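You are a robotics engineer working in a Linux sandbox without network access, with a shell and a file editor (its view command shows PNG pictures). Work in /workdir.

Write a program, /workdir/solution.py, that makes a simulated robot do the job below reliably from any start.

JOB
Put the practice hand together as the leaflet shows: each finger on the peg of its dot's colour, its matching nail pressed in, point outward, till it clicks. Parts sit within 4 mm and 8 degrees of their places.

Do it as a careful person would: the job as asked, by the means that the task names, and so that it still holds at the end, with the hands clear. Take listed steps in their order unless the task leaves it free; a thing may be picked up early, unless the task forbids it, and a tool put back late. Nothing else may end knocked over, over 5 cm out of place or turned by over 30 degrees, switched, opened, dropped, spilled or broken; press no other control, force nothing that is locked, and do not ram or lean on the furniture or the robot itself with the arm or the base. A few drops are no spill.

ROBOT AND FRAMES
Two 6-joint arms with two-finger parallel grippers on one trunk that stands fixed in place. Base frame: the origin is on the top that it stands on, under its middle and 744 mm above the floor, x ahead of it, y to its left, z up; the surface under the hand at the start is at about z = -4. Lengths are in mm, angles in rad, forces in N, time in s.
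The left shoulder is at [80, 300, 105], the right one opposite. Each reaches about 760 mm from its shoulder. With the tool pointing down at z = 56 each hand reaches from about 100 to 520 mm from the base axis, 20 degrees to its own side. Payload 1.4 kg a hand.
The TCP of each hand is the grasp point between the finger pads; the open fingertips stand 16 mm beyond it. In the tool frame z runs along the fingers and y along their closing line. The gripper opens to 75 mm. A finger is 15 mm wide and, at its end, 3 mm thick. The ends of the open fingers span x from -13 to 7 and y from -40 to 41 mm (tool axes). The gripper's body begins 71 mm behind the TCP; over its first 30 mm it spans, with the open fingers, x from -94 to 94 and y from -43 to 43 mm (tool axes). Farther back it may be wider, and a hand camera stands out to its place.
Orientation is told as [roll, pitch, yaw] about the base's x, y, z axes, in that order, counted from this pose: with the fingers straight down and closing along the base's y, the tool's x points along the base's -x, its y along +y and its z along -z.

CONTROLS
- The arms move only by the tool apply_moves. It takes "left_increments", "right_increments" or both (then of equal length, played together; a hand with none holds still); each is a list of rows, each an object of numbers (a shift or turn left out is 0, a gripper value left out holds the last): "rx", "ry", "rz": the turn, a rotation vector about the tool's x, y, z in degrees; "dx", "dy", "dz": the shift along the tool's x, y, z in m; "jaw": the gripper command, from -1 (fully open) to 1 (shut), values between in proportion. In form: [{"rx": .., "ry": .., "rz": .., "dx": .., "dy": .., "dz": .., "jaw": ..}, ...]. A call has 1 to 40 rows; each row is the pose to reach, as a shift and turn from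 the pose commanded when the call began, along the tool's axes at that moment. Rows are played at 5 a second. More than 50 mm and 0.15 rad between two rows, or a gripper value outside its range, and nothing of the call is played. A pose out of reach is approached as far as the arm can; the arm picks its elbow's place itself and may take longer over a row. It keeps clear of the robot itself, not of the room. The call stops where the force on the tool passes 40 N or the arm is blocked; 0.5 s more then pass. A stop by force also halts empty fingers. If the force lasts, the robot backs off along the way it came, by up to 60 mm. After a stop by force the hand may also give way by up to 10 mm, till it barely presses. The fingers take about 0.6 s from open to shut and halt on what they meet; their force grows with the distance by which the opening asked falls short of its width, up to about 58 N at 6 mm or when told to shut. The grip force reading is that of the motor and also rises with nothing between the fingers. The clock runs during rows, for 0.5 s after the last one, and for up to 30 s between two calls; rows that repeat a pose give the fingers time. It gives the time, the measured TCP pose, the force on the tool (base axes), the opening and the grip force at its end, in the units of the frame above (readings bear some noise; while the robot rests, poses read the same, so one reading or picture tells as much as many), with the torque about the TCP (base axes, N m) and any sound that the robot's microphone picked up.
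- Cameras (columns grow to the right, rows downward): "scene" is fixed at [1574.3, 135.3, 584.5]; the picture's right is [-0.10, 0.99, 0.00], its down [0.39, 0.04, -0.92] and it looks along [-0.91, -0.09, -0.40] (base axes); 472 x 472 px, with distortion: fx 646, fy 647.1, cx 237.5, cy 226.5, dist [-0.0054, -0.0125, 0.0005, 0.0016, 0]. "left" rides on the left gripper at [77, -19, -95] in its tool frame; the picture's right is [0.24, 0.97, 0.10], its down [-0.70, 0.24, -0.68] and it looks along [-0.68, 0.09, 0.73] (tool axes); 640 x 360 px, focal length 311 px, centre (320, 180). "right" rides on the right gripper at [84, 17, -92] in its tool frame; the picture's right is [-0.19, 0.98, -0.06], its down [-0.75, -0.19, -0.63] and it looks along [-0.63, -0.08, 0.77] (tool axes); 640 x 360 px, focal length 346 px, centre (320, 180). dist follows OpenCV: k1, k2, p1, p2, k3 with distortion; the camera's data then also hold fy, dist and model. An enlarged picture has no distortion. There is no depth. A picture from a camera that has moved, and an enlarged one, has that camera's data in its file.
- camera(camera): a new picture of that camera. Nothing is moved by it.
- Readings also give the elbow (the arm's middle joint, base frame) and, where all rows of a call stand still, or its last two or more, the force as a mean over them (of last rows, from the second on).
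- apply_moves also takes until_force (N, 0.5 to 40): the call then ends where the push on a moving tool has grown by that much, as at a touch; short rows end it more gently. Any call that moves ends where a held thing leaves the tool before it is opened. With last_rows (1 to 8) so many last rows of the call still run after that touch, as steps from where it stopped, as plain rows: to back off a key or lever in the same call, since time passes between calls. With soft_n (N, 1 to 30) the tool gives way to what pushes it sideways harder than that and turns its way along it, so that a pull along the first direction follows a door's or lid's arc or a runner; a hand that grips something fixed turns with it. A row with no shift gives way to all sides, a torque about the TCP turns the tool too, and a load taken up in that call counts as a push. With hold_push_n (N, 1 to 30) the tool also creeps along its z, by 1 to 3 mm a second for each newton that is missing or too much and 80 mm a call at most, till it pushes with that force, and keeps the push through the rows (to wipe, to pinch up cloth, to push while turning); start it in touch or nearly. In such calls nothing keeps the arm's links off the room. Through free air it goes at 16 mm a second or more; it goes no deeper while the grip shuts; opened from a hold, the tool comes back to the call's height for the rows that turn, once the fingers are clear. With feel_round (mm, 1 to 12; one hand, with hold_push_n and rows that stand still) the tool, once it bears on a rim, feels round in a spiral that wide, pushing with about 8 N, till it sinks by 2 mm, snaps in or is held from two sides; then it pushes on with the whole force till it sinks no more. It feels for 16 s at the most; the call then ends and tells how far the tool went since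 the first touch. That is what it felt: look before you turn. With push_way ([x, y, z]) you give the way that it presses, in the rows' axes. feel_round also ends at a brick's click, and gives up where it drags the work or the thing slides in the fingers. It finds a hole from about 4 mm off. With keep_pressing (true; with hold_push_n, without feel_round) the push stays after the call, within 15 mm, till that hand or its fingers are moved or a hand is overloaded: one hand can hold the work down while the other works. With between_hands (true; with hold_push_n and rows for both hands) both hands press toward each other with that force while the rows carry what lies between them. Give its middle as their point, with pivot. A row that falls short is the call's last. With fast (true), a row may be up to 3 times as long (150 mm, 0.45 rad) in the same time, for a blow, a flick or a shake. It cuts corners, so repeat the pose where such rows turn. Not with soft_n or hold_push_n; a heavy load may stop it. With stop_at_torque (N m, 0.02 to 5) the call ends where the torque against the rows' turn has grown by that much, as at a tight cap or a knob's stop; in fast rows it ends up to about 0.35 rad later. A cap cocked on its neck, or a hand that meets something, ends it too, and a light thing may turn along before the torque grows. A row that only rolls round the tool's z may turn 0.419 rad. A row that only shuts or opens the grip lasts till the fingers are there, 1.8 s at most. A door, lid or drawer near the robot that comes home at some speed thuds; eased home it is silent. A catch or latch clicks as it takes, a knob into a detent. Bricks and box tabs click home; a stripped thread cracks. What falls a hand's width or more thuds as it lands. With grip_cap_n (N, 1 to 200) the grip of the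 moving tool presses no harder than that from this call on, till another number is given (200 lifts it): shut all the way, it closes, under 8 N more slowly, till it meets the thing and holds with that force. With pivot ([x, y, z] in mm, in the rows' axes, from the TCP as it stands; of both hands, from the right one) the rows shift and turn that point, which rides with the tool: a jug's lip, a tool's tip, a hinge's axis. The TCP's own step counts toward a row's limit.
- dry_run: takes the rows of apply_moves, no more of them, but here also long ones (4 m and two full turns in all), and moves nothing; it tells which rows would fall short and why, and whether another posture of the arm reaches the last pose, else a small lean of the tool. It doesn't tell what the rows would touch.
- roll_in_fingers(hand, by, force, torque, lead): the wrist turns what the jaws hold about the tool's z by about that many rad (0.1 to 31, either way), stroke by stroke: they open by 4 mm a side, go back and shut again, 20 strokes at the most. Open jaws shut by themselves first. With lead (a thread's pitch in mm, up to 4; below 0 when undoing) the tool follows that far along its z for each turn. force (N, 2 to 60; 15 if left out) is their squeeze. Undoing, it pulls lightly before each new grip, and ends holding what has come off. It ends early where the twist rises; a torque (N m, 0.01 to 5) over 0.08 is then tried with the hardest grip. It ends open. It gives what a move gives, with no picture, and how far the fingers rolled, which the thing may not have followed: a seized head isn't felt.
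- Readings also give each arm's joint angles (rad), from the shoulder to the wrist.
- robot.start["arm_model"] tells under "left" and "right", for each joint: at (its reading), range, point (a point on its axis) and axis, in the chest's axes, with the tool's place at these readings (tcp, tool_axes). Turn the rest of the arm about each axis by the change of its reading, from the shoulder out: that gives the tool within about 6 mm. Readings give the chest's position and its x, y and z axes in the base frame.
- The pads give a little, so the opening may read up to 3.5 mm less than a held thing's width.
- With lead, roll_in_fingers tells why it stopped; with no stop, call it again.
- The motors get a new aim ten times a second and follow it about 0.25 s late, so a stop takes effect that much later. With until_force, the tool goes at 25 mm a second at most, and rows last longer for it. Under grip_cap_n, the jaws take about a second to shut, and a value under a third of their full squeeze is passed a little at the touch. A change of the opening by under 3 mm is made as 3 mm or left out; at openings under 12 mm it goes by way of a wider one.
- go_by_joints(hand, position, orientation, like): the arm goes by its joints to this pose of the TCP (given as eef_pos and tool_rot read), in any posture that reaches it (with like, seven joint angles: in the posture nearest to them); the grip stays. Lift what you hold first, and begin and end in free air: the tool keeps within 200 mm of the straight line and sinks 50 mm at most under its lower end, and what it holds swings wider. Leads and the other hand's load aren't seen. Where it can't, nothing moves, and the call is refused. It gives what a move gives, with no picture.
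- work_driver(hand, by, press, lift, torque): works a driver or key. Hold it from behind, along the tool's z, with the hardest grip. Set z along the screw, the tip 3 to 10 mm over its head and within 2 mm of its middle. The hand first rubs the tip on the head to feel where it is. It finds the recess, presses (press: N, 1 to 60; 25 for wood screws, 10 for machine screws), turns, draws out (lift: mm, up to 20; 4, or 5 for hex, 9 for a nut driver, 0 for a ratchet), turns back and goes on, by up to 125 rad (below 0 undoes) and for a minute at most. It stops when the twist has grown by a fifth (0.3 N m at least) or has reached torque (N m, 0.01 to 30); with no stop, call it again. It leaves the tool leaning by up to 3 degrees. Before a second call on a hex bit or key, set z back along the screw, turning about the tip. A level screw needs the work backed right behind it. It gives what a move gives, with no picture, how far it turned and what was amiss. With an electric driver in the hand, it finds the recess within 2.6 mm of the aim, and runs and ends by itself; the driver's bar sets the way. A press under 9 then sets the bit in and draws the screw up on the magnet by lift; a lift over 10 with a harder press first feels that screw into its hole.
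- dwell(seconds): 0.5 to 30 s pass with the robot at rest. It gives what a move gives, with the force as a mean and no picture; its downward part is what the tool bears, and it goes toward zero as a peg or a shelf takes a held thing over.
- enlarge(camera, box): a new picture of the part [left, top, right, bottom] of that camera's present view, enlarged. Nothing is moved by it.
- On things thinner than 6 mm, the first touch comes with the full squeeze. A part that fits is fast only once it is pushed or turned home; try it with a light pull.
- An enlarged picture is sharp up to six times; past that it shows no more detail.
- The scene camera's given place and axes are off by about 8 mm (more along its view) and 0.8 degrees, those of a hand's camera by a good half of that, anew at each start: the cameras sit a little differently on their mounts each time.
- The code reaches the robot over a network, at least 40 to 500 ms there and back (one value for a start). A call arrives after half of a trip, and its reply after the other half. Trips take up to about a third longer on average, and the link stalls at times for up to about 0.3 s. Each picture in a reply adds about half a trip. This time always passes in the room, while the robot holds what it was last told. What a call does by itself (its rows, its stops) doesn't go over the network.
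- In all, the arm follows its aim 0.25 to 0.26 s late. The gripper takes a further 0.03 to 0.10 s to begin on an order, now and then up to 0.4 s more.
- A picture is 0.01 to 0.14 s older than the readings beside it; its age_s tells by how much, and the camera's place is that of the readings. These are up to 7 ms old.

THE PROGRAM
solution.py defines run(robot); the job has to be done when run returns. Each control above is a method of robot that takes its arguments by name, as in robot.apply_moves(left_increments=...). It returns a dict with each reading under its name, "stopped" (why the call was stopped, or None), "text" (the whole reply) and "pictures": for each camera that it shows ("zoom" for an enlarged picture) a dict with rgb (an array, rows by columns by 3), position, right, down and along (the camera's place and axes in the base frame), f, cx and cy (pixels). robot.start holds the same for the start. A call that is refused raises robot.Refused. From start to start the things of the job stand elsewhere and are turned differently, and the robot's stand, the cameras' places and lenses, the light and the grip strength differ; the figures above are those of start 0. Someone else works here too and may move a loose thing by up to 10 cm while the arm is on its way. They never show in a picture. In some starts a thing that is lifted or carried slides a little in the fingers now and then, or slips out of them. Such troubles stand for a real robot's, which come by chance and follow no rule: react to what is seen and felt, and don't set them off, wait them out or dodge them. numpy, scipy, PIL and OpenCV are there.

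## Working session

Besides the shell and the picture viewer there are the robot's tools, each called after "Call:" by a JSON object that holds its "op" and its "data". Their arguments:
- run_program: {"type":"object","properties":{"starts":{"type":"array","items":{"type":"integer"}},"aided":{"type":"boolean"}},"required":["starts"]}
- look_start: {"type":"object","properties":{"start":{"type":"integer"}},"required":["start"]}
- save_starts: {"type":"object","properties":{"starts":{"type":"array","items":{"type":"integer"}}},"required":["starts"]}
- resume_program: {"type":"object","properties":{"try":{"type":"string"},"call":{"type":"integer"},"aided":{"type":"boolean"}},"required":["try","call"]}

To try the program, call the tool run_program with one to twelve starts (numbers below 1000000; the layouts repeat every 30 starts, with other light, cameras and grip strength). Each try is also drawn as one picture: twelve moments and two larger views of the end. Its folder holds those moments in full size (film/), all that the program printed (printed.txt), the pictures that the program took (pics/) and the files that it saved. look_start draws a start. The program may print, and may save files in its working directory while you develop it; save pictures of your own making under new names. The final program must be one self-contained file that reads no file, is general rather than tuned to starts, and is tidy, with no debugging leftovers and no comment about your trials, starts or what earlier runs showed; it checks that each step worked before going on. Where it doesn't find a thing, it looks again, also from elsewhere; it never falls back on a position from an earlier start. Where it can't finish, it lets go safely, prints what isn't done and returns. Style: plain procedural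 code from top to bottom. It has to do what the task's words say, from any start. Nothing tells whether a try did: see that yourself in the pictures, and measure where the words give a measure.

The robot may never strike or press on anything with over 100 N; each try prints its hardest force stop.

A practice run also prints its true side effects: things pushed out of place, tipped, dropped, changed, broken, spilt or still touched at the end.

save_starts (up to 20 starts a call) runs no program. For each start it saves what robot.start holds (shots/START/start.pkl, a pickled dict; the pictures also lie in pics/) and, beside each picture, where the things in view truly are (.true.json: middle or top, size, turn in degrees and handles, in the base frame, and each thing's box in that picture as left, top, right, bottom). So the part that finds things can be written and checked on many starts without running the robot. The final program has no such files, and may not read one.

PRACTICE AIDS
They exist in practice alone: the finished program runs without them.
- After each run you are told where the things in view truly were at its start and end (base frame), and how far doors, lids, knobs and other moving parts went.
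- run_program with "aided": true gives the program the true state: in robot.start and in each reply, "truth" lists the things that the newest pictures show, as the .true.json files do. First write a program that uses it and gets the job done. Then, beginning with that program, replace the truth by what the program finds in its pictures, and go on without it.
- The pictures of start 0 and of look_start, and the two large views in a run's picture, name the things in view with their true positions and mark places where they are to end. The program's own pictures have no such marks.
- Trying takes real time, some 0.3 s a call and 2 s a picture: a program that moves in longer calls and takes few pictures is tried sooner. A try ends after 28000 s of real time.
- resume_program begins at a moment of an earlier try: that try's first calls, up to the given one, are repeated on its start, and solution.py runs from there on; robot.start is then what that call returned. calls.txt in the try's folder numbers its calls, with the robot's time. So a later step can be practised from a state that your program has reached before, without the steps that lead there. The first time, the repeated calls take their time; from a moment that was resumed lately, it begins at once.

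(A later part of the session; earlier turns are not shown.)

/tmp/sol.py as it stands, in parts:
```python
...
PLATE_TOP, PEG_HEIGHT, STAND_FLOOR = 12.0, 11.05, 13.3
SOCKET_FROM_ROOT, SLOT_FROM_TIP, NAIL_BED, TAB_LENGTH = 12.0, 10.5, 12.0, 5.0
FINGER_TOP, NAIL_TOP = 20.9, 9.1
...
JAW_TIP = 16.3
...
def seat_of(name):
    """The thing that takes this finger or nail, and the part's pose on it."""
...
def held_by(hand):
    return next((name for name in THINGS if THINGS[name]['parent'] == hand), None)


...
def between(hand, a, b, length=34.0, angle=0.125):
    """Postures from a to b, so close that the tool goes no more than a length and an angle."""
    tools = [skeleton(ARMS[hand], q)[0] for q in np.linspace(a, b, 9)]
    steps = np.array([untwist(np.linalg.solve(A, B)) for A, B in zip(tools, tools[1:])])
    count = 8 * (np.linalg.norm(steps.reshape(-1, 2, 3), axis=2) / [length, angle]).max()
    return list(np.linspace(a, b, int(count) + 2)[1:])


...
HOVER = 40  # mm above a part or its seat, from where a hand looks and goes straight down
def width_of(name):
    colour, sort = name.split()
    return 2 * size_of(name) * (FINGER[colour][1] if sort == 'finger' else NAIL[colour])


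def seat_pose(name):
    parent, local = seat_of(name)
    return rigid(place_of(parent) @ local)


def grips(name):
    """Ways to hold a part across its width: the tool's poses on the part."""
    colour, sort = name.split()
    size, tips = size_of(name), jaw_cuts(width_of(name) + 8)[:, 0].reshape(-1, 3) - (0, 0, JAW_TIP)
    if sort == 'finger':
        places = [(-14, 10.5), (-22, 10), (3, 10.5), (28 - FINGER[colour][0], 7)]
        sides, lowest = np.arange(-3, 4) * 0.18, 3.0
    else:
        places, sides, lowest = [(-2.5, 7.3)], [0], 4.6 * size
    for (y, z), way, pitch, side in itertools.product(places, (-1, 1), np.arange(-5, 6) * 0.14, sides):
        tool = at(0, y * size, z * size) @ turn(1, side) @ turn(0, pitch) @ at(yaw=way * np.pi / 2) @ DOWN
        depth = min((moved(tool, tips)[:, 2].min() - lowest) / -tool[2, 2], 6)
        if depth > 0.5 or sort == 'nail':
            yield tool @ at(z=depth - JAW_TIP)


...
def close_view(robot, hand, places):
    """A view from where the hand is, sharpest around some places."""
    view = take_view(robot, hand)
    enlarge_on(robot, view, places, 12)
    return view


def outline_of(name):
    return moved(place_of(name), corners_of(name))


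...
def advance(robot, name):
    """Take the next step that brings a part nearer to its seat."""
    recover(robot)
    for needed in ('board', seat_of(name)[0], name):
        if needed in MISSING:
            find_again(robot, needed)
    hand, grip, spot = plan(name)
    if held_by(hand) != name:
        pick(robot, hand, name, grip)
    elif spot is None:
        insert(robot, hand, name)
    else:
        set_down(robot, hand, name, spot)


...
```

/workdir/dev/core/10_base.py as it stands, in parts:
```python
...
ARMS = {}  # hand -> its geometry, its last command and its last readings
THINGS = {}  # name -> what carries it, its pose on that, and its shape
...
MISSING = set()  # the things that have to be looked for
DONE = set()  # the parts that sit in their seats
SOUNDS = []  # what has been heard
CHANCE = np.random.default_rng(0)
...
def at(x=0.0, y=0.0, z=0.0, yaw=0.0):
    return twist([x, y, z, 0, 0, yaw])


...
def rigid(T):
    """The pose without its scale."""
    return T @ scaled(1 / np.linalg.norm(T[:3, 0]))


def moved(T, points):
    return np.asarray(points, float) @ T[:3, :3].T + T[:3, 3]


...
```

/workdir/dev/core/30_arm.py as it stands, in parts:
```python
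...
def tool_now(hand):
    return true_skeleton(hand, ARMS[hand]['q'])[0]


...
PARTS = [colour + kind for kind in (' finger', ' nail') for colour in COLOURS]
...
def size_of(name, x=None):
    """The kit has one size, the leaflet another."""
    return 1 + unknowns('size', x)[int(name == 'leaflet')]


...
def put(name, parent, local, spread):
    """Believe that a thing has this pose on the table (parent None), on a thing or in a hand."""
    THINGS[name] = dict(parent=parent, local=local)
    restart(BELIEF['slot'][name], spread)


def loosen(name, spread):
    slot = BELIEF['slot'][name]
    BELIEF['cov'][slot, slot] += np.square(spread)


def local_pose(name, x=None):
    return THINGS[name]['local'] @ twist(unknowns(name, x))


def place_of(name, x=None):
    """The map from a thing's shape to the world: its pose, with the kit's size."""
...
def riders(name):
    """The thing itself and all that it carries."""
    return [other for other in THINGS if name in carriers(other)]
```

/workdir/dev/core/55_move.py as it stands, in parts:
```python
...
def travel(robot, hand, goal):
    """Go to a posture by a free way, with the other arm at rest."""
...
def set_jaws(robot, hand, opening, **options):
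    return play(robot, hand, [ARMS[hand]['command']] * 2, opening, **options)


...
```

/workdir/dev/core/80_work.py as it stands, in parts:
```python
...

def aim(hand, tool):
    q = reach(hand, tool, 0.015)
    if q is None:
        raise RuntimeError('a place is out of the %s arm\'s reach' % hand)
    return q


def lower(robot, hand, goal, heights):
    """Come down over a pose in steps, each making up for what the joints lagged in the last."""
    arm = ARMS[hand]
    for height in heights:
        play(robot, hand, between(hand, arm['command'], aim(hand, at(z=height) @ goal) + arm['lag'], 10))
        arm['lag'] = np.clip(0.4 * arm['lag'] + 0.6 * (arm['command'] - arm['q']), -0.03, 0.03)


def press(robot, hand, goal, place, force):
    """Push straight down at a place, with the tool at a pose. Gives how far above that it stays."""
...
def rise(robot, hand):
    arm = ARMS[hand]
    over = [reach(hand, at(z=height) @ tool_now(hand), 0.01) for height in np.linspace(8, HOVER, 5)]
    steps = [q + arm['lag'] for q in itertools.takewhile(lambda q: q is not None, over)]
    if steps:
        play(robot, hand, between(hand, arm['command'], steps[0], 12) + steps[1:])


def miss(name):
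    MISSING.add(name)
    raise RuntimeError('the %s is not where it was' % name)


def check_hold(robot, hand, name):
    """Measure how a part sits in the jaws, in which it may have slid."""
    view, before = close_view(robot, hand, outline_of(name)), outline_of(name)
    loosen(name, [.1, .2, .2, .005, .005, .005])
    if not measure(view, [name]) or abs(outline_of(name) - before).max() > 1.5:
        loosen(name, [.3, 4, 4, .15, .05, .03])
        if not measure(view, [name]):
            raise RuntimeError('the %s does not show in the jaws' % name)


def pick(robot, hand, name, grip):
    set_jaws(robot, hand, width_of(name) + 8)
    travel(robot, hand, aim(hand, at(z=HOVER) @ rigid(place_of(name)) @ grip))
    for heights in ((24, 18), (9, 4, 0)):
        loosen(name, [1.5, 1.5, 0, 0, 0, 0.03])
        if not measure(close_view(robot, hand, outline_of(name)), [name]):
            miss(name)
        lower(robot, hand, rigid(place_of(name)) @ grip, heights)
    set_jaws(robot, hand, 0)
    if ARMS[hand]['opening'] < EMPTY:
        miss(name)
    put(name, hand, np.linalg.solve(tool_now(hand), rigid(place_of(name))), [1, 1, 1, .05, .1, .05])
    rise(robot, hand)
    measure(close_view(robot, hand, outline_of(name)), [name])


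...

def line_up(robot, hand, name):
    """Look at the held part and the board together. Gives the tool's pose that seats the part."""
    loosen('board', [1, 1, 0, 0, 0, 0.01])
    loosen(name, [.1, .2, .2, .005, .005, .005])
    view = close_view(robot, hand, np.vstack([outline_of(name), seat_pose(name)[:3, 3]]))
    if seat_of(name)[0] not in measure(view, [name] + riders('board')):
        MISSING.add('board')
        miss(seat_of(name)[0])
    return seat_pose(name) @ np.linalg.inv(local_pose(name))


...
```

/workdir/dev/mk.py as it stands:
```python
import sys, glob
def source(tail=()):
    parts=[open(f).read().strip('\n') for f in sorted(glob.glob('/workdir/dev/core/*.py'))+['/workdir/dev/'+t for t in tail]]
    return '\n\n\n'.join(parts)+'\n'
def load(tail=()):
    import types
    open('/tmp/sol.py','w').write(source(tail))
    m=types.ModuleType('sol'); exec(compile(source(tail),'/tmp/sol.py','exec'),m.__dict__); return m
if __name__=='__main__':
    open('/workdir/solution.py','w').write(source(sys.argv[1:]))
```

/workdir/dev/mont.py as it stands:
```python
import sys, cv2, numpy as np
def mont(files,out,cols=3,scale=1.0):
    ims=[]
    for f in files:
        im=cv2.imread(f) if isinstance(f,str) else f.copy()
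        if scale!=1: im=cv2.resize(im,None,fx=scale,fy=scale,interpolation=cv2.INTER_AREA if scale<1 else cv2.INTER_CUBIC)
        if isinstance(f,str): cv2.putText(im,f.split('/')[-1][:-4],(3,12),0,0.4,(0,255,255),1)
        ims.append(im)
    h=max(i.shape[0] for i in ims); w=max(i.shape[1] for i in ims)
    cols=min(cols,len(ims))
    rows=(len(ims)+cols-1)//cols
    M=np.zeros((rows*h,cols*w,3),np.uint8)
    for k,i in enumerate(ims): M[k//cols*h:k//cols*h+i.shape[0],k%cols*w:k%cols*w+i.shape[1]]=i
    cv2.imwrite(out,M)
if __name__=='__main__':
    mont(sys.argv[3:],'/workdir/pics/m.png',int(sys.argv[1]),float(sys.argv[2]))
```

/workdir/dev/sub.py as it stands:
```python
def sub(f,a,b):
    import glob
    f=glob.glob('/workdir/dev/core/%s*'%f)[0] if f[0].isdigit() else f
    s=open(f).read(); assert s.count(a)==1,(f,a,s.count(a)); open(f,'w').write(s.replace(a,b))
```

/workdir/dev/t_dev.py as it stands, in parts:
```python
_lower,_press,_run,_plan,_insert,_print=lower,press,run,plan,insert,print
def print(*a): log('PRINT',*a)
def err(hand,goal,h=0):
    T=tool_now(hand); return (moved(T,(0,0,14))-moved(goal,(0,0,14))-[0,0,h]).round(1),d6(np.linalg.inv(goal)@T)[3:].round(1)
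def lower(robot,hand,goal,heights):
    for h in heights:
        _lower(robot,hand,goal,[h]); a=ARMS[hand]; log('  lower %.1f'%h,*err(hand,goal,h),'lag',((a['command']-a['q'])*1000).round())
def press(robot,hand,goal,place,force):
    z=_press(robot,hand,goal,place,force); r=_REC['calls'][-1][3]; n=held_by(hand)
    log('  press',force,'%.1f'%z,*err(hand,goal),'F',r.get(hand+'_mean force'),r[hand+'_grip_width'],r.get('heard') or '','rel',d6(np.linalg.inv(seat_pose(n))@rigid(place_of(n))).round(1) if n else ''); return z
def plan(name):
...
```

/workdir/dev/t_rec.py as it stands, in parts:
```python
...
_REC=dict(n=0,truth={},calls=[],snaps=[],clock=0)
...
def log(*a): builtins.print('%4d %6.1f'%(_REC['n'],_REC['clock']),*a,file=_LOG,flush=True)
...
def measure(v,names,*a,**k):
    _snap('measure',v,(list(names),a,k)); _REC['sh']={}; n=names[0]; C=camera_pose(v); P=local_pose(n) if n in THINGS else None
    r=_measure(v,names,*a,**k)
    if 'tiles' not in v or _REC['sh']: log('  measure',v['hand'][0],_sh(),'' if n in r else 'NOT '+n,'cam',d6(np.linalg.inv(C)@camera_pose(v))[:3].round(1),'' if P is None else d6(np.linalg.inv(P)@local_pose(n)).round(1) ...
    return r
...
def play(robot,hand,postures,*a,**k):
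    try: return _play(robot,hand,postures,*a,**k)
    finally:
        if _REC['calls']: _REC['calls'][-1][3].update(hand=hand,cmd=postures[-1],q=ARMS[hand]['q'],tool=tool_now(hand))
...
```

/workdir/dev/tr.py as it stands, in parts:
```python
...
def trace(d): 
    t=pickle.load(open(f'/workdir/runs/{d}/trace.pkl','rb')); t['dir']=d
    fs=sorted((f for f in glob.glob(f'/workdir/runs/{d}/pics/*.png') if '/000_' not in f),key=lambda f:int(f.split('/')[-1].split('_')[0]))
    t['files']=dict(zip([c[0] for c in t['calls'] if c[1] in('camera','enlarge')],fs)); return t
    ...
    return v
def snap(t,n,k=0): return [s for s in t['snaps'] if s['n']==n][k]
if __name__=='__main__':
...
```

View /workdir/runs/015_start5/film.png

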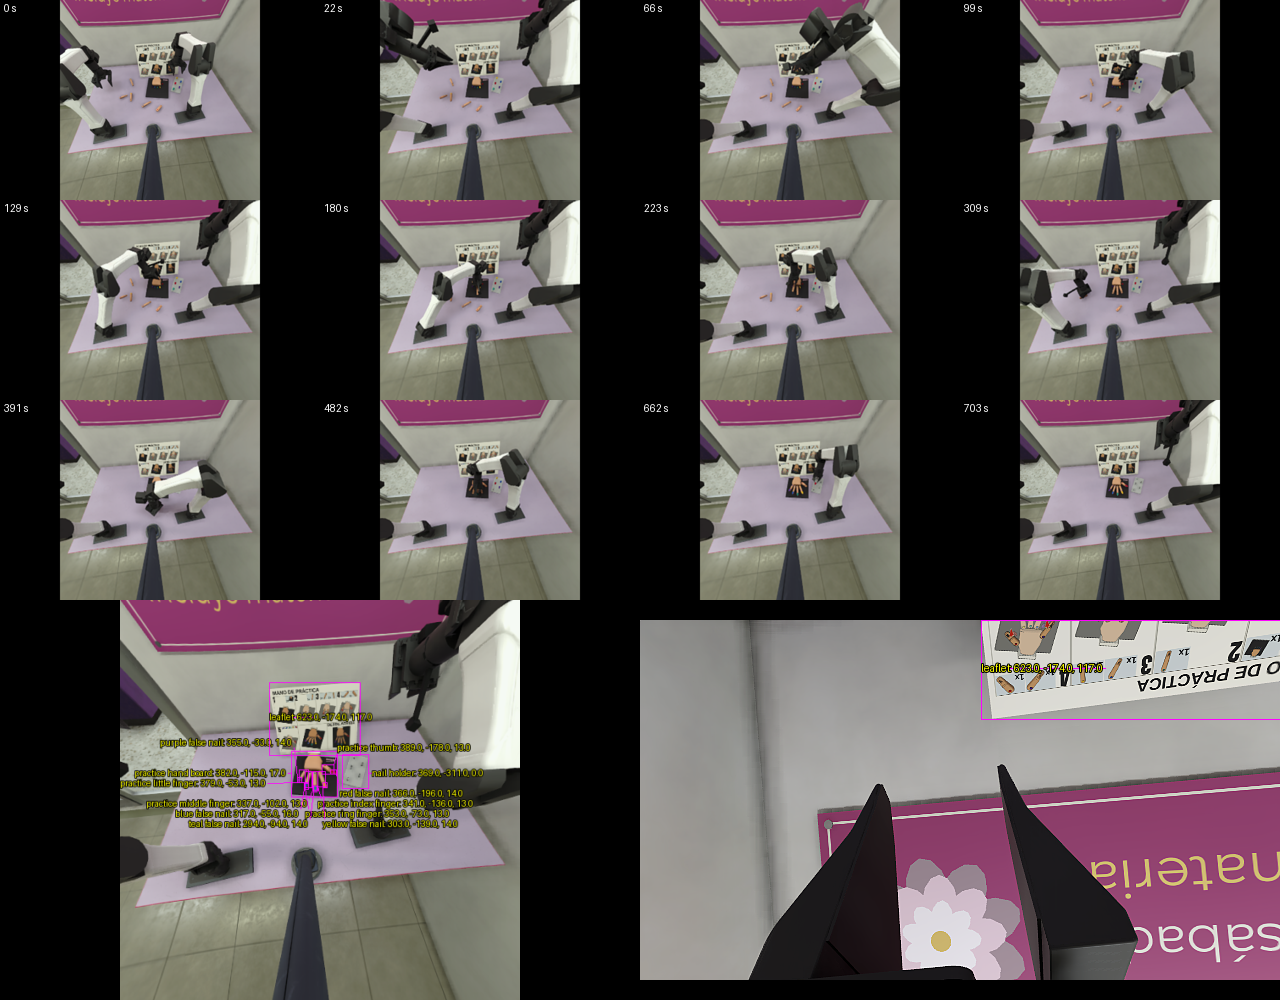

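```bash
cd /workdir; awk '$1>=486 && $1<=497 || $1>=519 && $1<=545' runs/015_start20/log.txt | grep -v lower| cut -c1-200; echo;  awk '$1>=424 && $1<=436 || $1>=386 && $1<=392' runs/015_start5/log.txt | grep -v lower | cut -c1-200
```

```text
 488  486.2   press 0 1.3 [-0.4  0.4  1.3] [-0.1 -0.  -0. ] F None 11.2  rel [-0.3 -0.5  1.3  0.   0.1  0. ]
 489  487.9   press 4 -0.1 [-0.2 -0.1 -0.1] [-0.1 -0.3 -0. ] F None 11.2  rel [ 0.2 -0.2 -0.1  0.3  0.1  0. ]
 490  489.9   press 12 -1.6 [-0.1 -0.8 -1.6] [-0.1 -0.3 -0. ] F None 11.2  rel [ 0.8  0.2 -1.6  0.3  0.1  0. ]
 491  491.3 TEXT ['heard: snap'] None
 491  491.3   press 19 -3.3 [-0.4 -1.  -3.3] [ 0.3 -0.4 -0. ] F None 11.2 snap rel [ 1.1  0.  -3.3  0.4 -0.3  0. ]
 492  495.0 TEXT ['heard: pop'] None
 492  495.0   press 3 -0.3 [-0.2 -0.1 -0.3] [ 0.1 -0.2  0. ] F None 11.2 pop rel [ 0.2 -0.1 -0.3  0.2 -0.1 -0. ]
 497  499.8   measure r bob:98 tef:98 puf:68 yef:95 blf:95 ten:95 bln:98 yen:90 pun:93  cam [-0.  -0.2 -0. ] [ 0.   0.2 -0.   0.   0.   0. ]
 497  499.8 SEATED purple nail [-0.6 -0.2  0.5  1.1 -0.5 -3.6] ['snap', 'pop']
 497  499.8 PLAN red nail holder right grip [ 0.  -2.3  4.3] [ 0.  0. -1.] t direct 0s
 521  521.3   measure r ren:74 bob:97 tef:90 puf:77 yef:86 ref:98 blf:71 ten:67 bln:52 yen:88 pun:73  cam [ 0.1  0.1 -0.1] [-0.  -0.2  0.1 -0.2 -0.1  0. ]
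 525  526.4   press 0 4.6 [0.4 0.7 4.6] [ 0.1 -0.3  0.1] F None 14.9  rel [ 0.   0.8  4.6  0.3 -0.1 -0.1]
 526  527.9   press 4 4.1 [0.3 1.3 4.1] [ 0.  -0.2 -0.3] F None 14.9  rel [-0.4  1.2  4.1  0.3 -0.   0.3]
 529  529.1   measure r ren:78 bob:91 tef:84 puf:78 yef:85 ref:96 blf:81 ten:60 bln:68 yen:94 pun:64  cam [ 0.1  0.1 -0. ] [-0.  -0.1  0.1 -0.2 -0.  -0. ]
 533  534.3   press 0 2.3 [-0.9 -0.6  2.3] [-0.3  0.1 -0. ] F None 14.9  rel [-0.2 -1.   2.3 -0.1  0.3  0. ]
 534  535.8   press 4 1.7 [-1.4  0.   1.7] [-0.1 -0.2 -0.1] F None 14.9  rel [-1.  -0.8  1.7  0.2  0.1  0.1]
 535  537.3   press 12 0.6 [-2.1  0.6  0.6] [-0.2 -0.1 -0.2] F None 14.9  rel [-1.9 -0.7  0.6  0.1  0.2  0.2]
 536  538.5   press 19 -0.4 [-1.6  0.1 -0.4] [-0.1 -0.1 -0.1] F None 14.9  rel [-1.2 -0.8 -0.4  0.1  0.1  0.1]
 537  539.8   press 25 -1.1 [-1.5  0.2 -1.1] [-0.2  0.   0.1] F None 14.9  rel [-1.2 -0.7 -1.1 -0.   0.2 -0.1]
 538  540.9   press 30 -2.8 [-2.6 -1.  -2.8] [-0.2  0.3  0.1] F None 14.9  rel [-1.5 -2.3 -2.8 -0.3  0.2 -0. ]
 539  541.9   press 34 -5.1 [-3.5 -1.1 -5.1] [-0.2  0.6  0.1] F None 14.9  rel [-2.1 -2.9 -5.1 -0.6  0.2 -0. ]
 540  546.4   press 3 2.0 [-0.8 -0.9  2. ] [ 0.2 -0.1  0.1] F None 14.9  rel [ 0.1 -1.2  2.   0.1 -0.2 -0.1]
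 545  550.8   measure r bob:63 tef:89 puf:87 yef:86 ref:63 blf:84 ten:75 bln:80 yen:93 pun:60 ren:51  cam [-0.2 -0.3  0.1] [-0.4 -0.2  0.  -0.  -0.   0.1]
 545  550.8 SEATED red nail [ 1.9 -0.1  0.5 -0.   0.7  2.4] []

 387  477.7   press 0 1.8 [ 0.1 -0.2  1.8] [0.  0.  0.1] F None 13.7  rel [ 0.2  0.1  1.8 -0.  -0.  -0.1]
 388  479.1   press 4 1.3 [ 0.2 -0.6  1.3] [-0.   0.1  0. ] F None 13.7  rel [ 0.6  0.3  1.3 -0.1  0.  -0. ]
 389  480.6   press 12 0.1 [ 0.2 -1.5  0.1] [0.1 0.1 0. ] F None 13.7  rel [ 1.4  0.5  0.1 -0.1 -0.1 -0. ]
 390  482.2 TEXT ['heard: snap'] None
 390  482.2   press 19 -1.6 [-0.1 -1.8 -1.6] [ 0.3 -0.  -0. ] F None 13.7 snap rel [ 1.8  0.3 -1.6  0.  -0.3  0. ]
 391  485.0   press 3 0.4 [-0.5 -0.4  0.4] [ 0.   0.2 -0.1] F None 13.7  rel [ 0.5 -0.4  0.4 -0.2 -0.   0.1]
 424  521.0   press 0 3.7 [-0.8  1.1  3.8] [ 0.   0.2 -0. ] F None 13.0  rel [-0.6 -1.2  3.7 -0.2 -0.   0. ]
 425  522.6   press 4 0.5 [-0.2  0.2  0.5] [0.1 0.2 0. ] F None 13.0  rel [-0.1 -0.3  0.5 -0.2 -0.1 -0. ]
 426  524.5   press 12 -0.8 [-0.  -0.4 -0.8] [ 0.2 -0.   0. ] F None 13.0  rel [ 0.4  0.2 -0.8  0.  -0.2 -0. ]
 427  526.1   press 19 -1.7 [-0.6 -0.6 -1.8] [ 0.3 -0.   0. ] F None 13.0  rel [ 0.8 -0.3 -1.8  0.  -0.3 -0. ]
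 428  527.5   press 25 -3.2 [-1.7 -1.1 -3.2] [ 0.4 -0.   0. ] F None 13.0  rel [ 1.8 -1.  -3.2  0.  -0.4 -0. ]
 429  528.9   press 30 -5.3 [-2.4 -1.8 -5.3] [ 0.8  0.1 -0. ] F None 13.0  rel [ 2.7 -1.4 -5.3 -0.1 -0.8  0.1]
 430  530.1 TEXT ['heard: snap'] None
 430  530.1   press 34 -8.3 [-3.8 -2.1 -8.3] [ 1.3  0.2 -0.1] F None 13.0 snap rel [ 3.6 -2.5 -8.3 -0.2 -1.3  0.1]
 431  535.2 TEXT ['heard: pop'] None
 431  535.2   press 3 0.8 [-0.5  0.5  0.8] [-0.1 -0.   0. ] F None 13.0 pop rel [-0.3 -0.7  0.8  0.   0.1 -0. ]
 436  540.0   measure r bob:99 blf:81 ref:100 yef:97 puf:99 tef:100 bln:97 ten:94  cam [ 0.1  0.1 -0.2] [ 0.3 -0.1 -0.   0.   0.  -0.1]
 436  540.0 SEATED blue nail [-0.6  0.5  1.2  0.7 -0.6 -1.4] ['snap', 'pop']
```

```bash
cd /workdir; for s in 20 5; do grep -E "PLAN.*nail (left left|right right)|lower 0.0|snap rel|pop rel|SEATED.*nail" runs/015_start$s/log.txt | awk '$1>345' | cut -c1-110; echo; done; python3 - <<'EOF'
import pickle
t=pickle.load(open('runs/015_start5/trace.pkl','rb'))
c=[c for c in t['calls'] if c[0]==430][0]
print(c[3]['text']); print(c[3].keys())
for c in t['calls']:
    if 424<=c[0]<=433: print(c[0],c[3]['right_wrist_force'],[ (k,v) for k,v in c[3].items() if 'mean' in k])
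EOF
```

```text
 360  358.2   lower 0.0 [ 0.8 -0.1 -0. ] [ 0.  -0.2  0.2] lag [-3.  4.  3. -1.  4.  9.]
 364  361.1 PLAN teal nail right right grip [-0.  -1.8  4.2] [-0.01 -0.   -1.  ] t direct 0s
 380  376.9   press 19 -1.2 [ 0.9 -0.5 -1.2] [ 0.1 -0.5  0.1] F None 13.0 snap rel [ 0.7  0.8 -1.2  0.5 -0.1 -
 386  384.3 SEATED teal nail [-0.2 -0.1  0.7  0.5 -0.4 -0.6] ['snap']
 397  395.5   lower 0.0 [-0.7 -0.2 -0.6] [ 0.  -0.1 -0.1] lag [ 1.  5.  1. -1.  1.  2.]
 401  398.4 PLAN blue nail right right grip [ 0.  -2.7  3.6] [ 0.01 -0.01 -1.  ] t direct 0s
 417  415.6   press 19 -1.8 [ 0.2 -1.2 -1.8] [-0.   0.3  0.1] F None 12.4 snap rel [ 1.2  0.2 -1.9 -0.3  0.  -
 423  423.3 SEATED blue nail [ 0.8 -0.4  0.7  0.5 -0.3 -0.4] ['snap']
 434  434.3   lower 0.0 [1.3 0.6 0.2] [-0. -0.  0.] lag [-5. 12. -4. -0. -2.  8.]
 438  437.3 PLAN yellow nail right right grip [-0.1 -1.   4. ] [-0.   -0.01 -1.  ] t direct 0s
 454  453.0   press 19 -1.7 [ 0.9 -0.7 -1.7] [ 0.  -0.3 -0. ] F None 12.7 snap rel [ 1.   0.6 -1.7  0.3 -0.   
 460  459.9 SEATED yellow nail [ 0.9 -0.5  0.6  0.7  0.   0.6] ['snap']
 471  470.4   lower 0.0 [ 0.8 -0.  -0.1] [-0.   0.   0.1] lag [ 1.  5.  2.  1. -2. -1.]
 475  473.3 PLAN purple nail right right grip [-0.1 -1.7  4.1] [-0.01 -0.01 -1.  ] t direct 0s
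 491  491.3   press 19 -3.3 [-0.4 -1.  -3.3] [ 0.3 -0.4 -0. ] F None 11.2 snap rel [ 1.1  0.  -3.3  0.4 -0.3  
 492  495.0   press 3 -0.3 [-0.2 -0.1 -0.3] [ 0.1 -0.2  0. ] F None 11.2 pop rel [ 0.2 -0.1 -0.3  0.2 -0.1 -0.
 497  499.8 SEATED purple nail [-0.6 -0.2  0.5  1.1 -0.5 -3.6] ['snap', 'pop']
 508  510.6   lower 0.0 [ 0.7 -0.2 -0.9] [0.  0.1 0.1] lag [ 1.  1.  4. -2. -2.  2.]
 512  513.7 PLAN red nail right right grip [-0.  -1.2  2.5] [-0.01 -0.01 -1.  ] t direct 0s
 545  550.8 SEATED red nail [ 1.9 -0.1  0.5 -0.   0.7  2.4] []

 370  460.4   lower 0.0 [-0.1  0.3  1.4] [-0.2  0.   0.2] lag [ 2.  3.  7. -7. -0.  3.]
 374  463.6 PLAN teal nail right right grip [-0.  -2.3  5.9] [-0.02 -0.01 -1.  ] t direct 0s
 390  482.2   press 19 -1.6 [-0.1 -1.8 -1.6] [ 0.3 -0.  -0. ] F None 13.7 snap rel [ 1.8  0.3 -1.6  0.  -0.3  
 396  489.6 SEATED teal nail [ 0.1 -0.4  0.6  0.5 -0.2 -0.6] ['snap']
 407  502.6   lower 0.0 [-0.6  0.  -0.1] [ 0.   0.1 -0.1] lag [ 1.  5.  5. -7. -2. -4.]
 411  505.8 PLAN blue nail right right grip [-0.1 -2.7  3.5] [ 0.   -0.01 -1.  ] t direct 0s
 430  530.1   press 34 -8.3 [-3.8 -2.1 -8.3] [ 1.3  0.2 -0.1] F None 13.0 snap rel [ 3.6 -2.5 -8.3 -0.2 -1.3  
 431  535.2   press 3 0.8 [-0.5  0.5  0.8] [-0.1 -0.   0. ] F None 13.0 pop rel [-0.3 -0.7  0.8  0.   0.1 -0. 
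 436  540.0 SEATED blue nail [-0.6  0.5  1.2  0.7 -0.6 -1.4] ['snap', 'pop']
 458  567.2   lower 0.0 [ 1.4  0.3 -0.2] [ 0.1 -0.   0.1] lag [ 1.  2.  5. -1.  6.  0.]
 462  570.3 PLAN yellow nail right right grip [-0.2 -1.2  4.7] [-0.02 -0.01 -1.  ] t direct 0s
 478  589.6   press 19 -2.1 [ 0.2 -0.7 -2.1] [ 0.2 -0.1 -0. ] F None 13.3 snap rel [ 0.7  0.2 -2.1  0.1 -0.2 -
 484  596.8 SEATED yellow nail [ 1.3 -0.4  0.6  0.5  0.3  1.1] ['snap']
 495  610.0   lower 0.0 [-0.5 -0.4  0.7] [ 0.   0.1 -0.2] lag [ 2.  5.  3. -6. -4. -4.]
 499  613.2 PLAN purple nail right right grip [-0.1 -2.   5.1] [ 0.01 -0.01 -1.  ] t direct 0s
 515  633.5   press 19 -3.2 [ 0.3 -1.5 -3.2] [ 0.7 -0.2  0.1] F None 11.8 snap rel [ 1.   1.2 -3.1  0.2 -0.7 -
 521  641.8 SEATED purple nail [ 0.5 -0.7  0.7  0.6 -0.4  0.3] ['snap']
 543  663.9   lower 0.0 [-0.6 -0.  -0.7] [ 0.2  0.  -0.1] lag [ 2.  6.  2. -6. -4.  1.]
 547  667.1 PLAN red nail right right grip [ 0.  -2.9  3.4] [ 0.01  0.   -1.  ] t direct 0s
 564  688.4   press 25 -2.1 [-0.2  0.  -2.1] [-0.4  0.   0.1] F None 15.8 snap rel [-0.2 -0.2 -2.1  0.   0.4 -
 570  696.5 SEATED red nail [ 0.8 -0.3  0.6 -0.1 -0.4 -0.3] ['snap']

clock: 530.1
left_eef_pos: [333.6, 354.5, 369.0]
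left_tool_rot: [-0.003, -0.888, 0.204]
left_wrist_force: [0.7, 0.1, -0.6]
left_wrist_torque: [-0.02, -0.01, 0.01]
left_grip_width: 25.0
left_gripper_force: 0.1
left_joint angles: [-0.197, -0.237, 0.0, 1.178, 1.312, 1.573, 0.003]
left_elbow: [18.8, 291.9, 362.1]
right_eef_pos: [316.4, -52.2, 24.8]
right_tool_rot: [0.05, 0.03, -0.51]
right_wrist_force: [0.1, -1.1, 27.2]
right_wrist_torque: [-0.18, -0.03, 0.07]
right_grip_width: 13.0
right_gripper_force: 58.2
right_joint angles: [0.634, 0.41, 0.0, 1.738, 0.958, 1.522, 1.143]
right_elbow: [160.9, -226.1, 347.1]
right joints allow a turn about the tool's z of: [0.873, -3.316]
chest position: [-0.2, 0.1, 105.1]
chest axes: [[1.0, 0.0, 0.0003], [0.0, 1.0, -0.0001], [-0.0003, 0.0001, 1.0]]
head pan, tilt: [-0.209, 1.042]
heard: snap
dict_keys(['stopped', 'text', 'clock', 'left_eef_pos', 'left_tool_rot', 'left_wrist_force', 'left_wrist_torque', 'left_grip_width', 'left_gripper_force', 'left_joint angles', 'left_elbow', 'right_eef_pos', 'right_tool_rot', 'right_wrist_force', 'right_wrist_torque', 'right_grip_width', 'right_gripper_force', 'right_joint angles', 'right_elbow', "right joints allow a turn about the tool's z of", 'chest position', 'chest axes', 'head pan, tilt', 'heard', 'truth', 'hand', 'cmd', 'q', 'tool'])
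424 [0.8, -0.6, 2.9] []
425 [0.3, 1.1, 5.5] []
426 [0.3, -0.3, 13.6] []
427 [0.9, 0.8, 18.7] []
428 [0.9, 1.0, 23.8] []
429 [-1.1, -1.2, 25.9] []
430 [0.1, -1.1, 27.2] []
431 [-0.2, -1.0, 4.2] []
432 [0.4, -0.3, 0.7] [('left_mean force', [0.32, -0.77, -0.61]), ('right_mean force', [-0.86, -0.6, 1.7])]
433 [0.5, 0.8, -0.1] []
```

```bash
cd /workdir; sed -i "s/def snap(t,n,k=0): return \[s for s in t\['snaps'\] if s\['n'\]==n\]/def snap(t,n,k=0): return [s for s in t['snaps'] if s['n']==n and s['kind']!='plan']/" dev/tr.py; awk '$1>=205 && $1<=230' runs/015_start5/log.txt | grep -v lower | cut -c1-170; python3 dev/tr.py 015_start5 1 217; cp pics/m.png pics/m1.png; python3 dev/tr.py 015_start20 1 521 545
```

```text
 207  254.0   measure r yef:88  cam [ 0.  -0.1 -0.1] [ 0.8  1.  -0.  -0.  -0.  -0.2]
 214  261.4   measure r yef:81  cam [-0.  0.  0.] [ 0.4 -0.1  0.2  0.   0.2  0. ]
 214  261.4 PLAN yellow finger right right grip [ -0.1 -11.5   4.5] [-0.    0.41 -0.91] t direct 1s
 217  266.0   measure r yef:47 NOT yellow finger cam [0. 0. 0.] [ 0.  0.  0. -0.  0.  0.]
 217  266.0   measure r yef:72  cam [0. 0. 0.] [-0.   0.2  0.9  2.7 -0.7 -0.1]
 219  266.0   measure r yef:75 bob:94 blf:97 tef:100  cam [0.2 0.1 0.1] [ 0.   0.   0.   0.  -0.1 -0. ]
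 223  270.9   measure r yef:65 bob:95 blf:92 tef:100  cam [ 0.   0.6 -0.1] [ 0.  -0.1 -0.2  0.4 -0.2 -0.3]
 227  277.0   press 0 2.2 [0.1 0.2 2.2] [-0.1  0.   0.2] F None 17.0  rel [-0.2  0.1  2.2 -0.   0.1 -0.1]
 228  278.8   press 4 1.9 [-1.   1.3  1.9] [-0.2  0.  -0. ] F None 17.0  rel [-1.4 -1.   1.9 -0.   0.2  0.1]
 229  280.6   press 8 -0.3 [-1.7  1.3 -0.2] [-0.1  0.4 -0.1] F None 17.0  rel [-1.4 -1.7 -0.3 -0.4  0.   0.1]
 230  283.4   press 1 1.0 [-0.5  0.8  1. ] [-0.1 -0.  -0. ] F None 17.0  rel [-0.8 -0.5  1.   0.   0.1  0.1]
217 []
521 ['red nail', 'board', 'teal finger', 'purple finger', 'yellow finger', 'red finger', 'blue finger', 'teal nail', 'blue nail', 'yellow nail', 'purple nail']
545 ['board', 'teal finger', 'purple finger', 'yellow finger', 'red finger', 'blue finger', 'teal nail', 'blue nail', 'yellow nail', 'purple nail', 'red nail']
```

View /workdir/pics/m1.png

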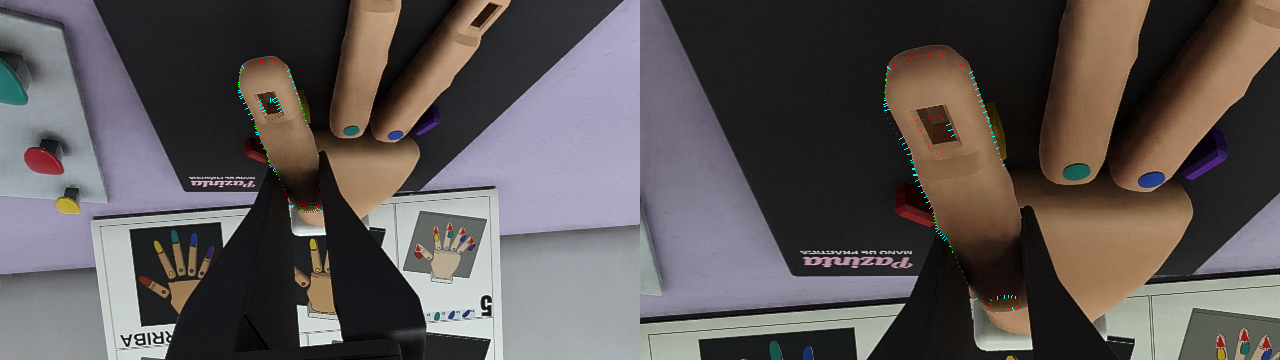

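View /workdir/pics/m.png

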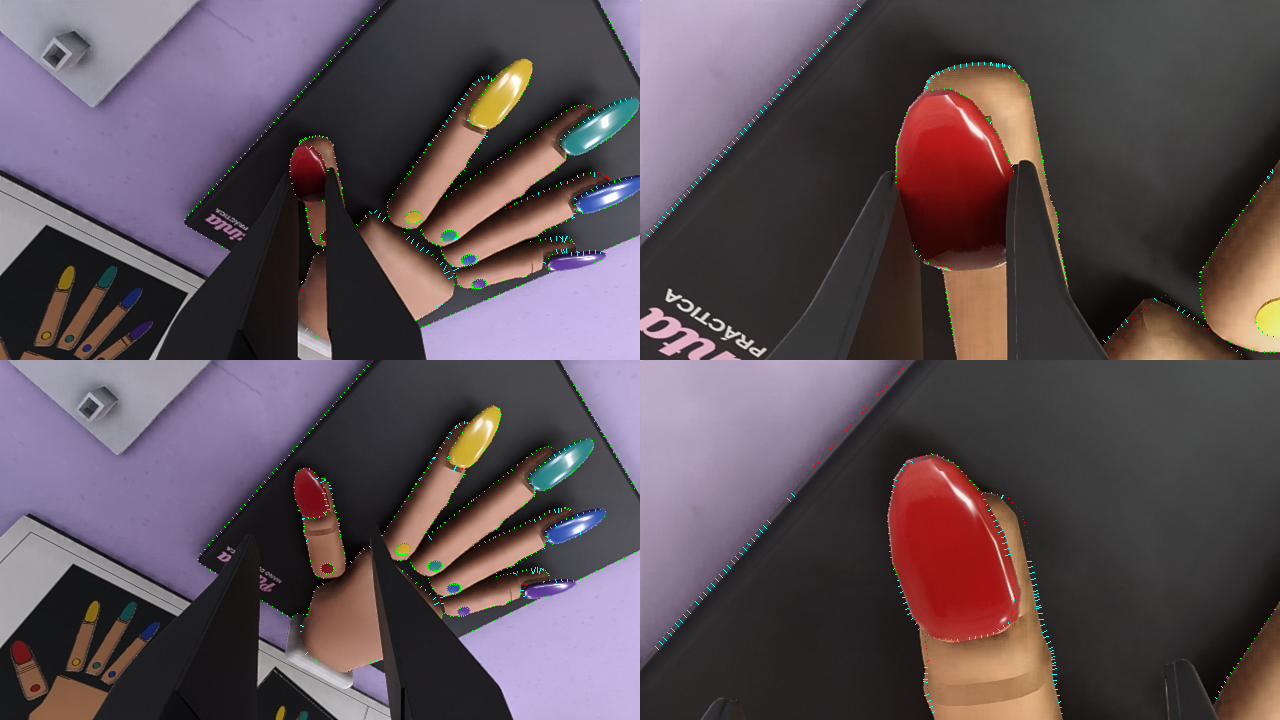

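```bash
cd /workdir/dev; python3 - <<'EOF'
from sub import sub
sub('80','''def lower(robot, hand, goal, heights):
    """Come down over a pose in steps, each making up for what the joints lagged in the last."""
    arm = ARMS[hand]
    for height in heights:
        play(robot, hand, between(hand, arm['command'], aim(hand, at(z=height) @ goal) + arm['lag'], 10))
        arm['lag'] = np.clip(0.4 * arm['lag'] + 0.6 * (arm['command'] - arm['q']), -0.03, 0.03)
''','''def lower(robot, hand, goal, heights, within=np.inf):
    """Come down over a pose in steps, each making up for what the joints lagged in the last.

    The last step is repeated till the jaws' tips are within so many mm in x, y and z.
    """
    arm = ARMS[hand]
    for height in heights + heights[-1:] * 5:
        tool = at(z=height) @ goal
        play(robot, hand, between(hand, arm['command'], aim(hand, tool) + arm['lag'], 10))
        arm['lag'] = np.clip(0.4 * arm['lag'] + 0.6 * (arm['command'] - arm['q']), -0.03, 0.03)
        if height == heights[-1] and np.linalg.norm(moved(tool_now(hand) - tool, (0, 0, JAW_TIP)) / within) < 1:
            break
''')
sub('80','''    for heights in ((24, 18), (9, 4, 0)):
''','''    for heights, within in (((24, 18), np.inf), ((9, 4, 0), (1.4, 1.4, 0.6) if 'nail' in name else 1.8)):
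''')
sub('80',"rigid(place_of(name)) @ grip, heights)","rigid(place_of(name)) @ grip, heights, within)")
sub('60',"4.6 * size","6.1 * size")
s=open('core/80_work.py').read(); i=s.index('def line_up')
open('core/80_work.py','w').write(s[:i]+'''def look_at_board(robot, hand, name):
    """Measure a part together with the board and all on it, which may have been nudged."""
    for other in {name, *riders('board')}:
        play_in_seat = [.2, .2, .1, .002, .02, .01] if 'finger' in other else [.1, .1, .1, .005, .005, .005]
        loosen(other, {None: [1, 1, 0, 0, 0, .01], hand: IN_JAWS}.get(THINGS[other]['parent'], play_in_seat))
    view = close_view(robot, hand, np.vstack([outline_of(name), seat_pose(name)[:3, 3]]))
    seen = measure(view, dict.fromkeys([name] + riders('board')))
    if seat_of(name)[0] not in seen:
        MISSING.add('board')
        miss(seat_of(name)[0])
    return seen


def line_up(robot, hand, name):
    """The tool's pose that seats the held part, as a new look tells it."""
    look_at_board(robot, hand, name)
    return seat_pose(name) @ np.linalg.inv(local_pose(name))


def clicks():
    return SOUNDS.count('snap') - SOUNDS.count('pop')


def click_in(robot, hand, name, goal, forces):
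    """Press a nail harder and harder till it clicks, and ease off again."""
    before, seat = clicks(), seat_pose(name)[:3, 3]
    for force in forces:
        if clicks() <= before:
            press(robot, hand, goal, seat, force)
    press(robot, hand, goal, seat, 3)


def insert(robot, hand, name):
    nail, before = name.endswith('nail'), clicks()
    rim = size_of(name) * (TAB_LENGTH if nail else PEG_HEIGHT)
    travel(robot, hand, aim(hand, at(z=HOVER) @ seat_pose(name) @ np.linalg.inv(local_pose(name))))
    check_hold(robot, hand, name)
    lower(robot, hand, line_up(robot, hand, name), (rim + 16, rim + 10))
    for tries in range(8):
        goal = at(*CHANCE.normal(0, 0.2 * tries, 2)) @ line_up(robot, hand, name)
        seat = seat_pose(name)[:3, 3]
        lower(robot, hand, goal, (rim + 6, rim + 3, rim + 1), (0.6, 0.6, 3))
        if min([press(robot, hand, goal, seat, force) for force in (0, 4)]) < 2.5:
            break
        lower(robot, hand, goal, (rim + 10,))
    else:
        raise RuntimeError('the %s does not go into its seat' % name)
    if nail:
        click_in(robot, hand, name, goal, (12, 19, 24, 28))
    else:
        for force in (8, 1):
            press(robot, hand, goal, seat, force)
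    set_jaws(robot, hand, width_of(name) + (7 if nail else 3))
    put(name, *seat_of(name), [.7, .7, 1, .02, .03, .03])
    rise(robot, hand)
    set_jaws(robot, hand, 50)
    if name not in look_at_board(robot, hand, name):
        miss(name)
    if clicks() > before or not nail:
        DONE.add(name)


def push_home(robot, hand, name, grip):
    """Press from above on a nail that stands in its slot but has not clicked."""
    def goal():
        return seat_pose(name) @ at(*(0, -1, NAIL_TOP * size_of(name)) - moved(grip, (0, 0, JAW_TIP))) @ grip

    before = clicks()
    travel(robot, hand, aim(hand, at(z=25) @ goal()))
    if name not in look_at_board(robot, hand, name):
        miss(name)
    set_jaws(robot, hand, 3)
    lower(robot, hand, goal(), (14, 7, 3), (0.8, 0.8, 3))
    click_in(robot, hand, name, goal(), (4, 12, 19, 24, 28, 32))
    rise(robot, hand)
    set_jaws(robot, hand, 50)
    if clicks() > before:
        DONE.add(name)
''')
sub('80',"loosen(name, [.1, .2, .2, .005, .005, .005])\n    if not","loosen(name, IN_JAWS)\n    if not")
sub('80',"def aim(","IN_JAWS = [.1, .2, .2, .005, .005, .005]  # how far a held part creeps between two looks\n\n\ndef aim(")
sub('90',"""    if held_by(hand) != name:
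""","""    if THINGS[name]['parent'] in PARTS:
        push_home(robot, hand, name, grip)
    elif held_by(hand) != name:
""")
sub('t_dev.py','''def lower(robot,hand,goal,heights):
    for h in heights:
        _lower(robot,hand,goal,[h]); a=ARMS[hand]; log('  lower %.1f'%h,*err(hand,goal,h),'lag',((a['command']-a['q'])*1000).round())
''','''def lower(robot,hand,goal,heights,*w):
    n=_REC['n']; _lower(robot,hand,goal,heights,*w); a=ARMS[hand]; h=heights[-1]; log('  lower %.1f'%h,'+%d'%(_REC['n']-n-len(heights)),*err(hand,goal,h),'lag',((a['command']-a['q'])*1000).round())
''')
sub('t_dev.py',"r.get(hand+'_mean force')","r.get(hand+'_wrist_force')")
EOF
cat > t_top.py <<'EOF'
_click=click_in
def click_in(robot,hand,name,goal,forces): _click(robot,hand,name,goal,forces if forces[0]==4 or name[0] in 'ty' else ())
EOF
cd ..; python3 dev/mk.py t_rec.py t_dev.py t_top.py; cat > dev/sum.sh <<'EOF'
for d in "$@"; do echo "== $d"; grep -E "PLAN|PRINT|SEATED|TEXT|CRASH|NOT" runs/$d/log.txt | grep -v -E "PLAN.*(left left|right right)|heard: snap'" | sed -E "s/ +/ /g; s/grip \[[^]]*\]//; s/\[('snap',? ?)*\]$//" | cut -c1-${W:-130}; done
EOF
```

```text
(no output)
```

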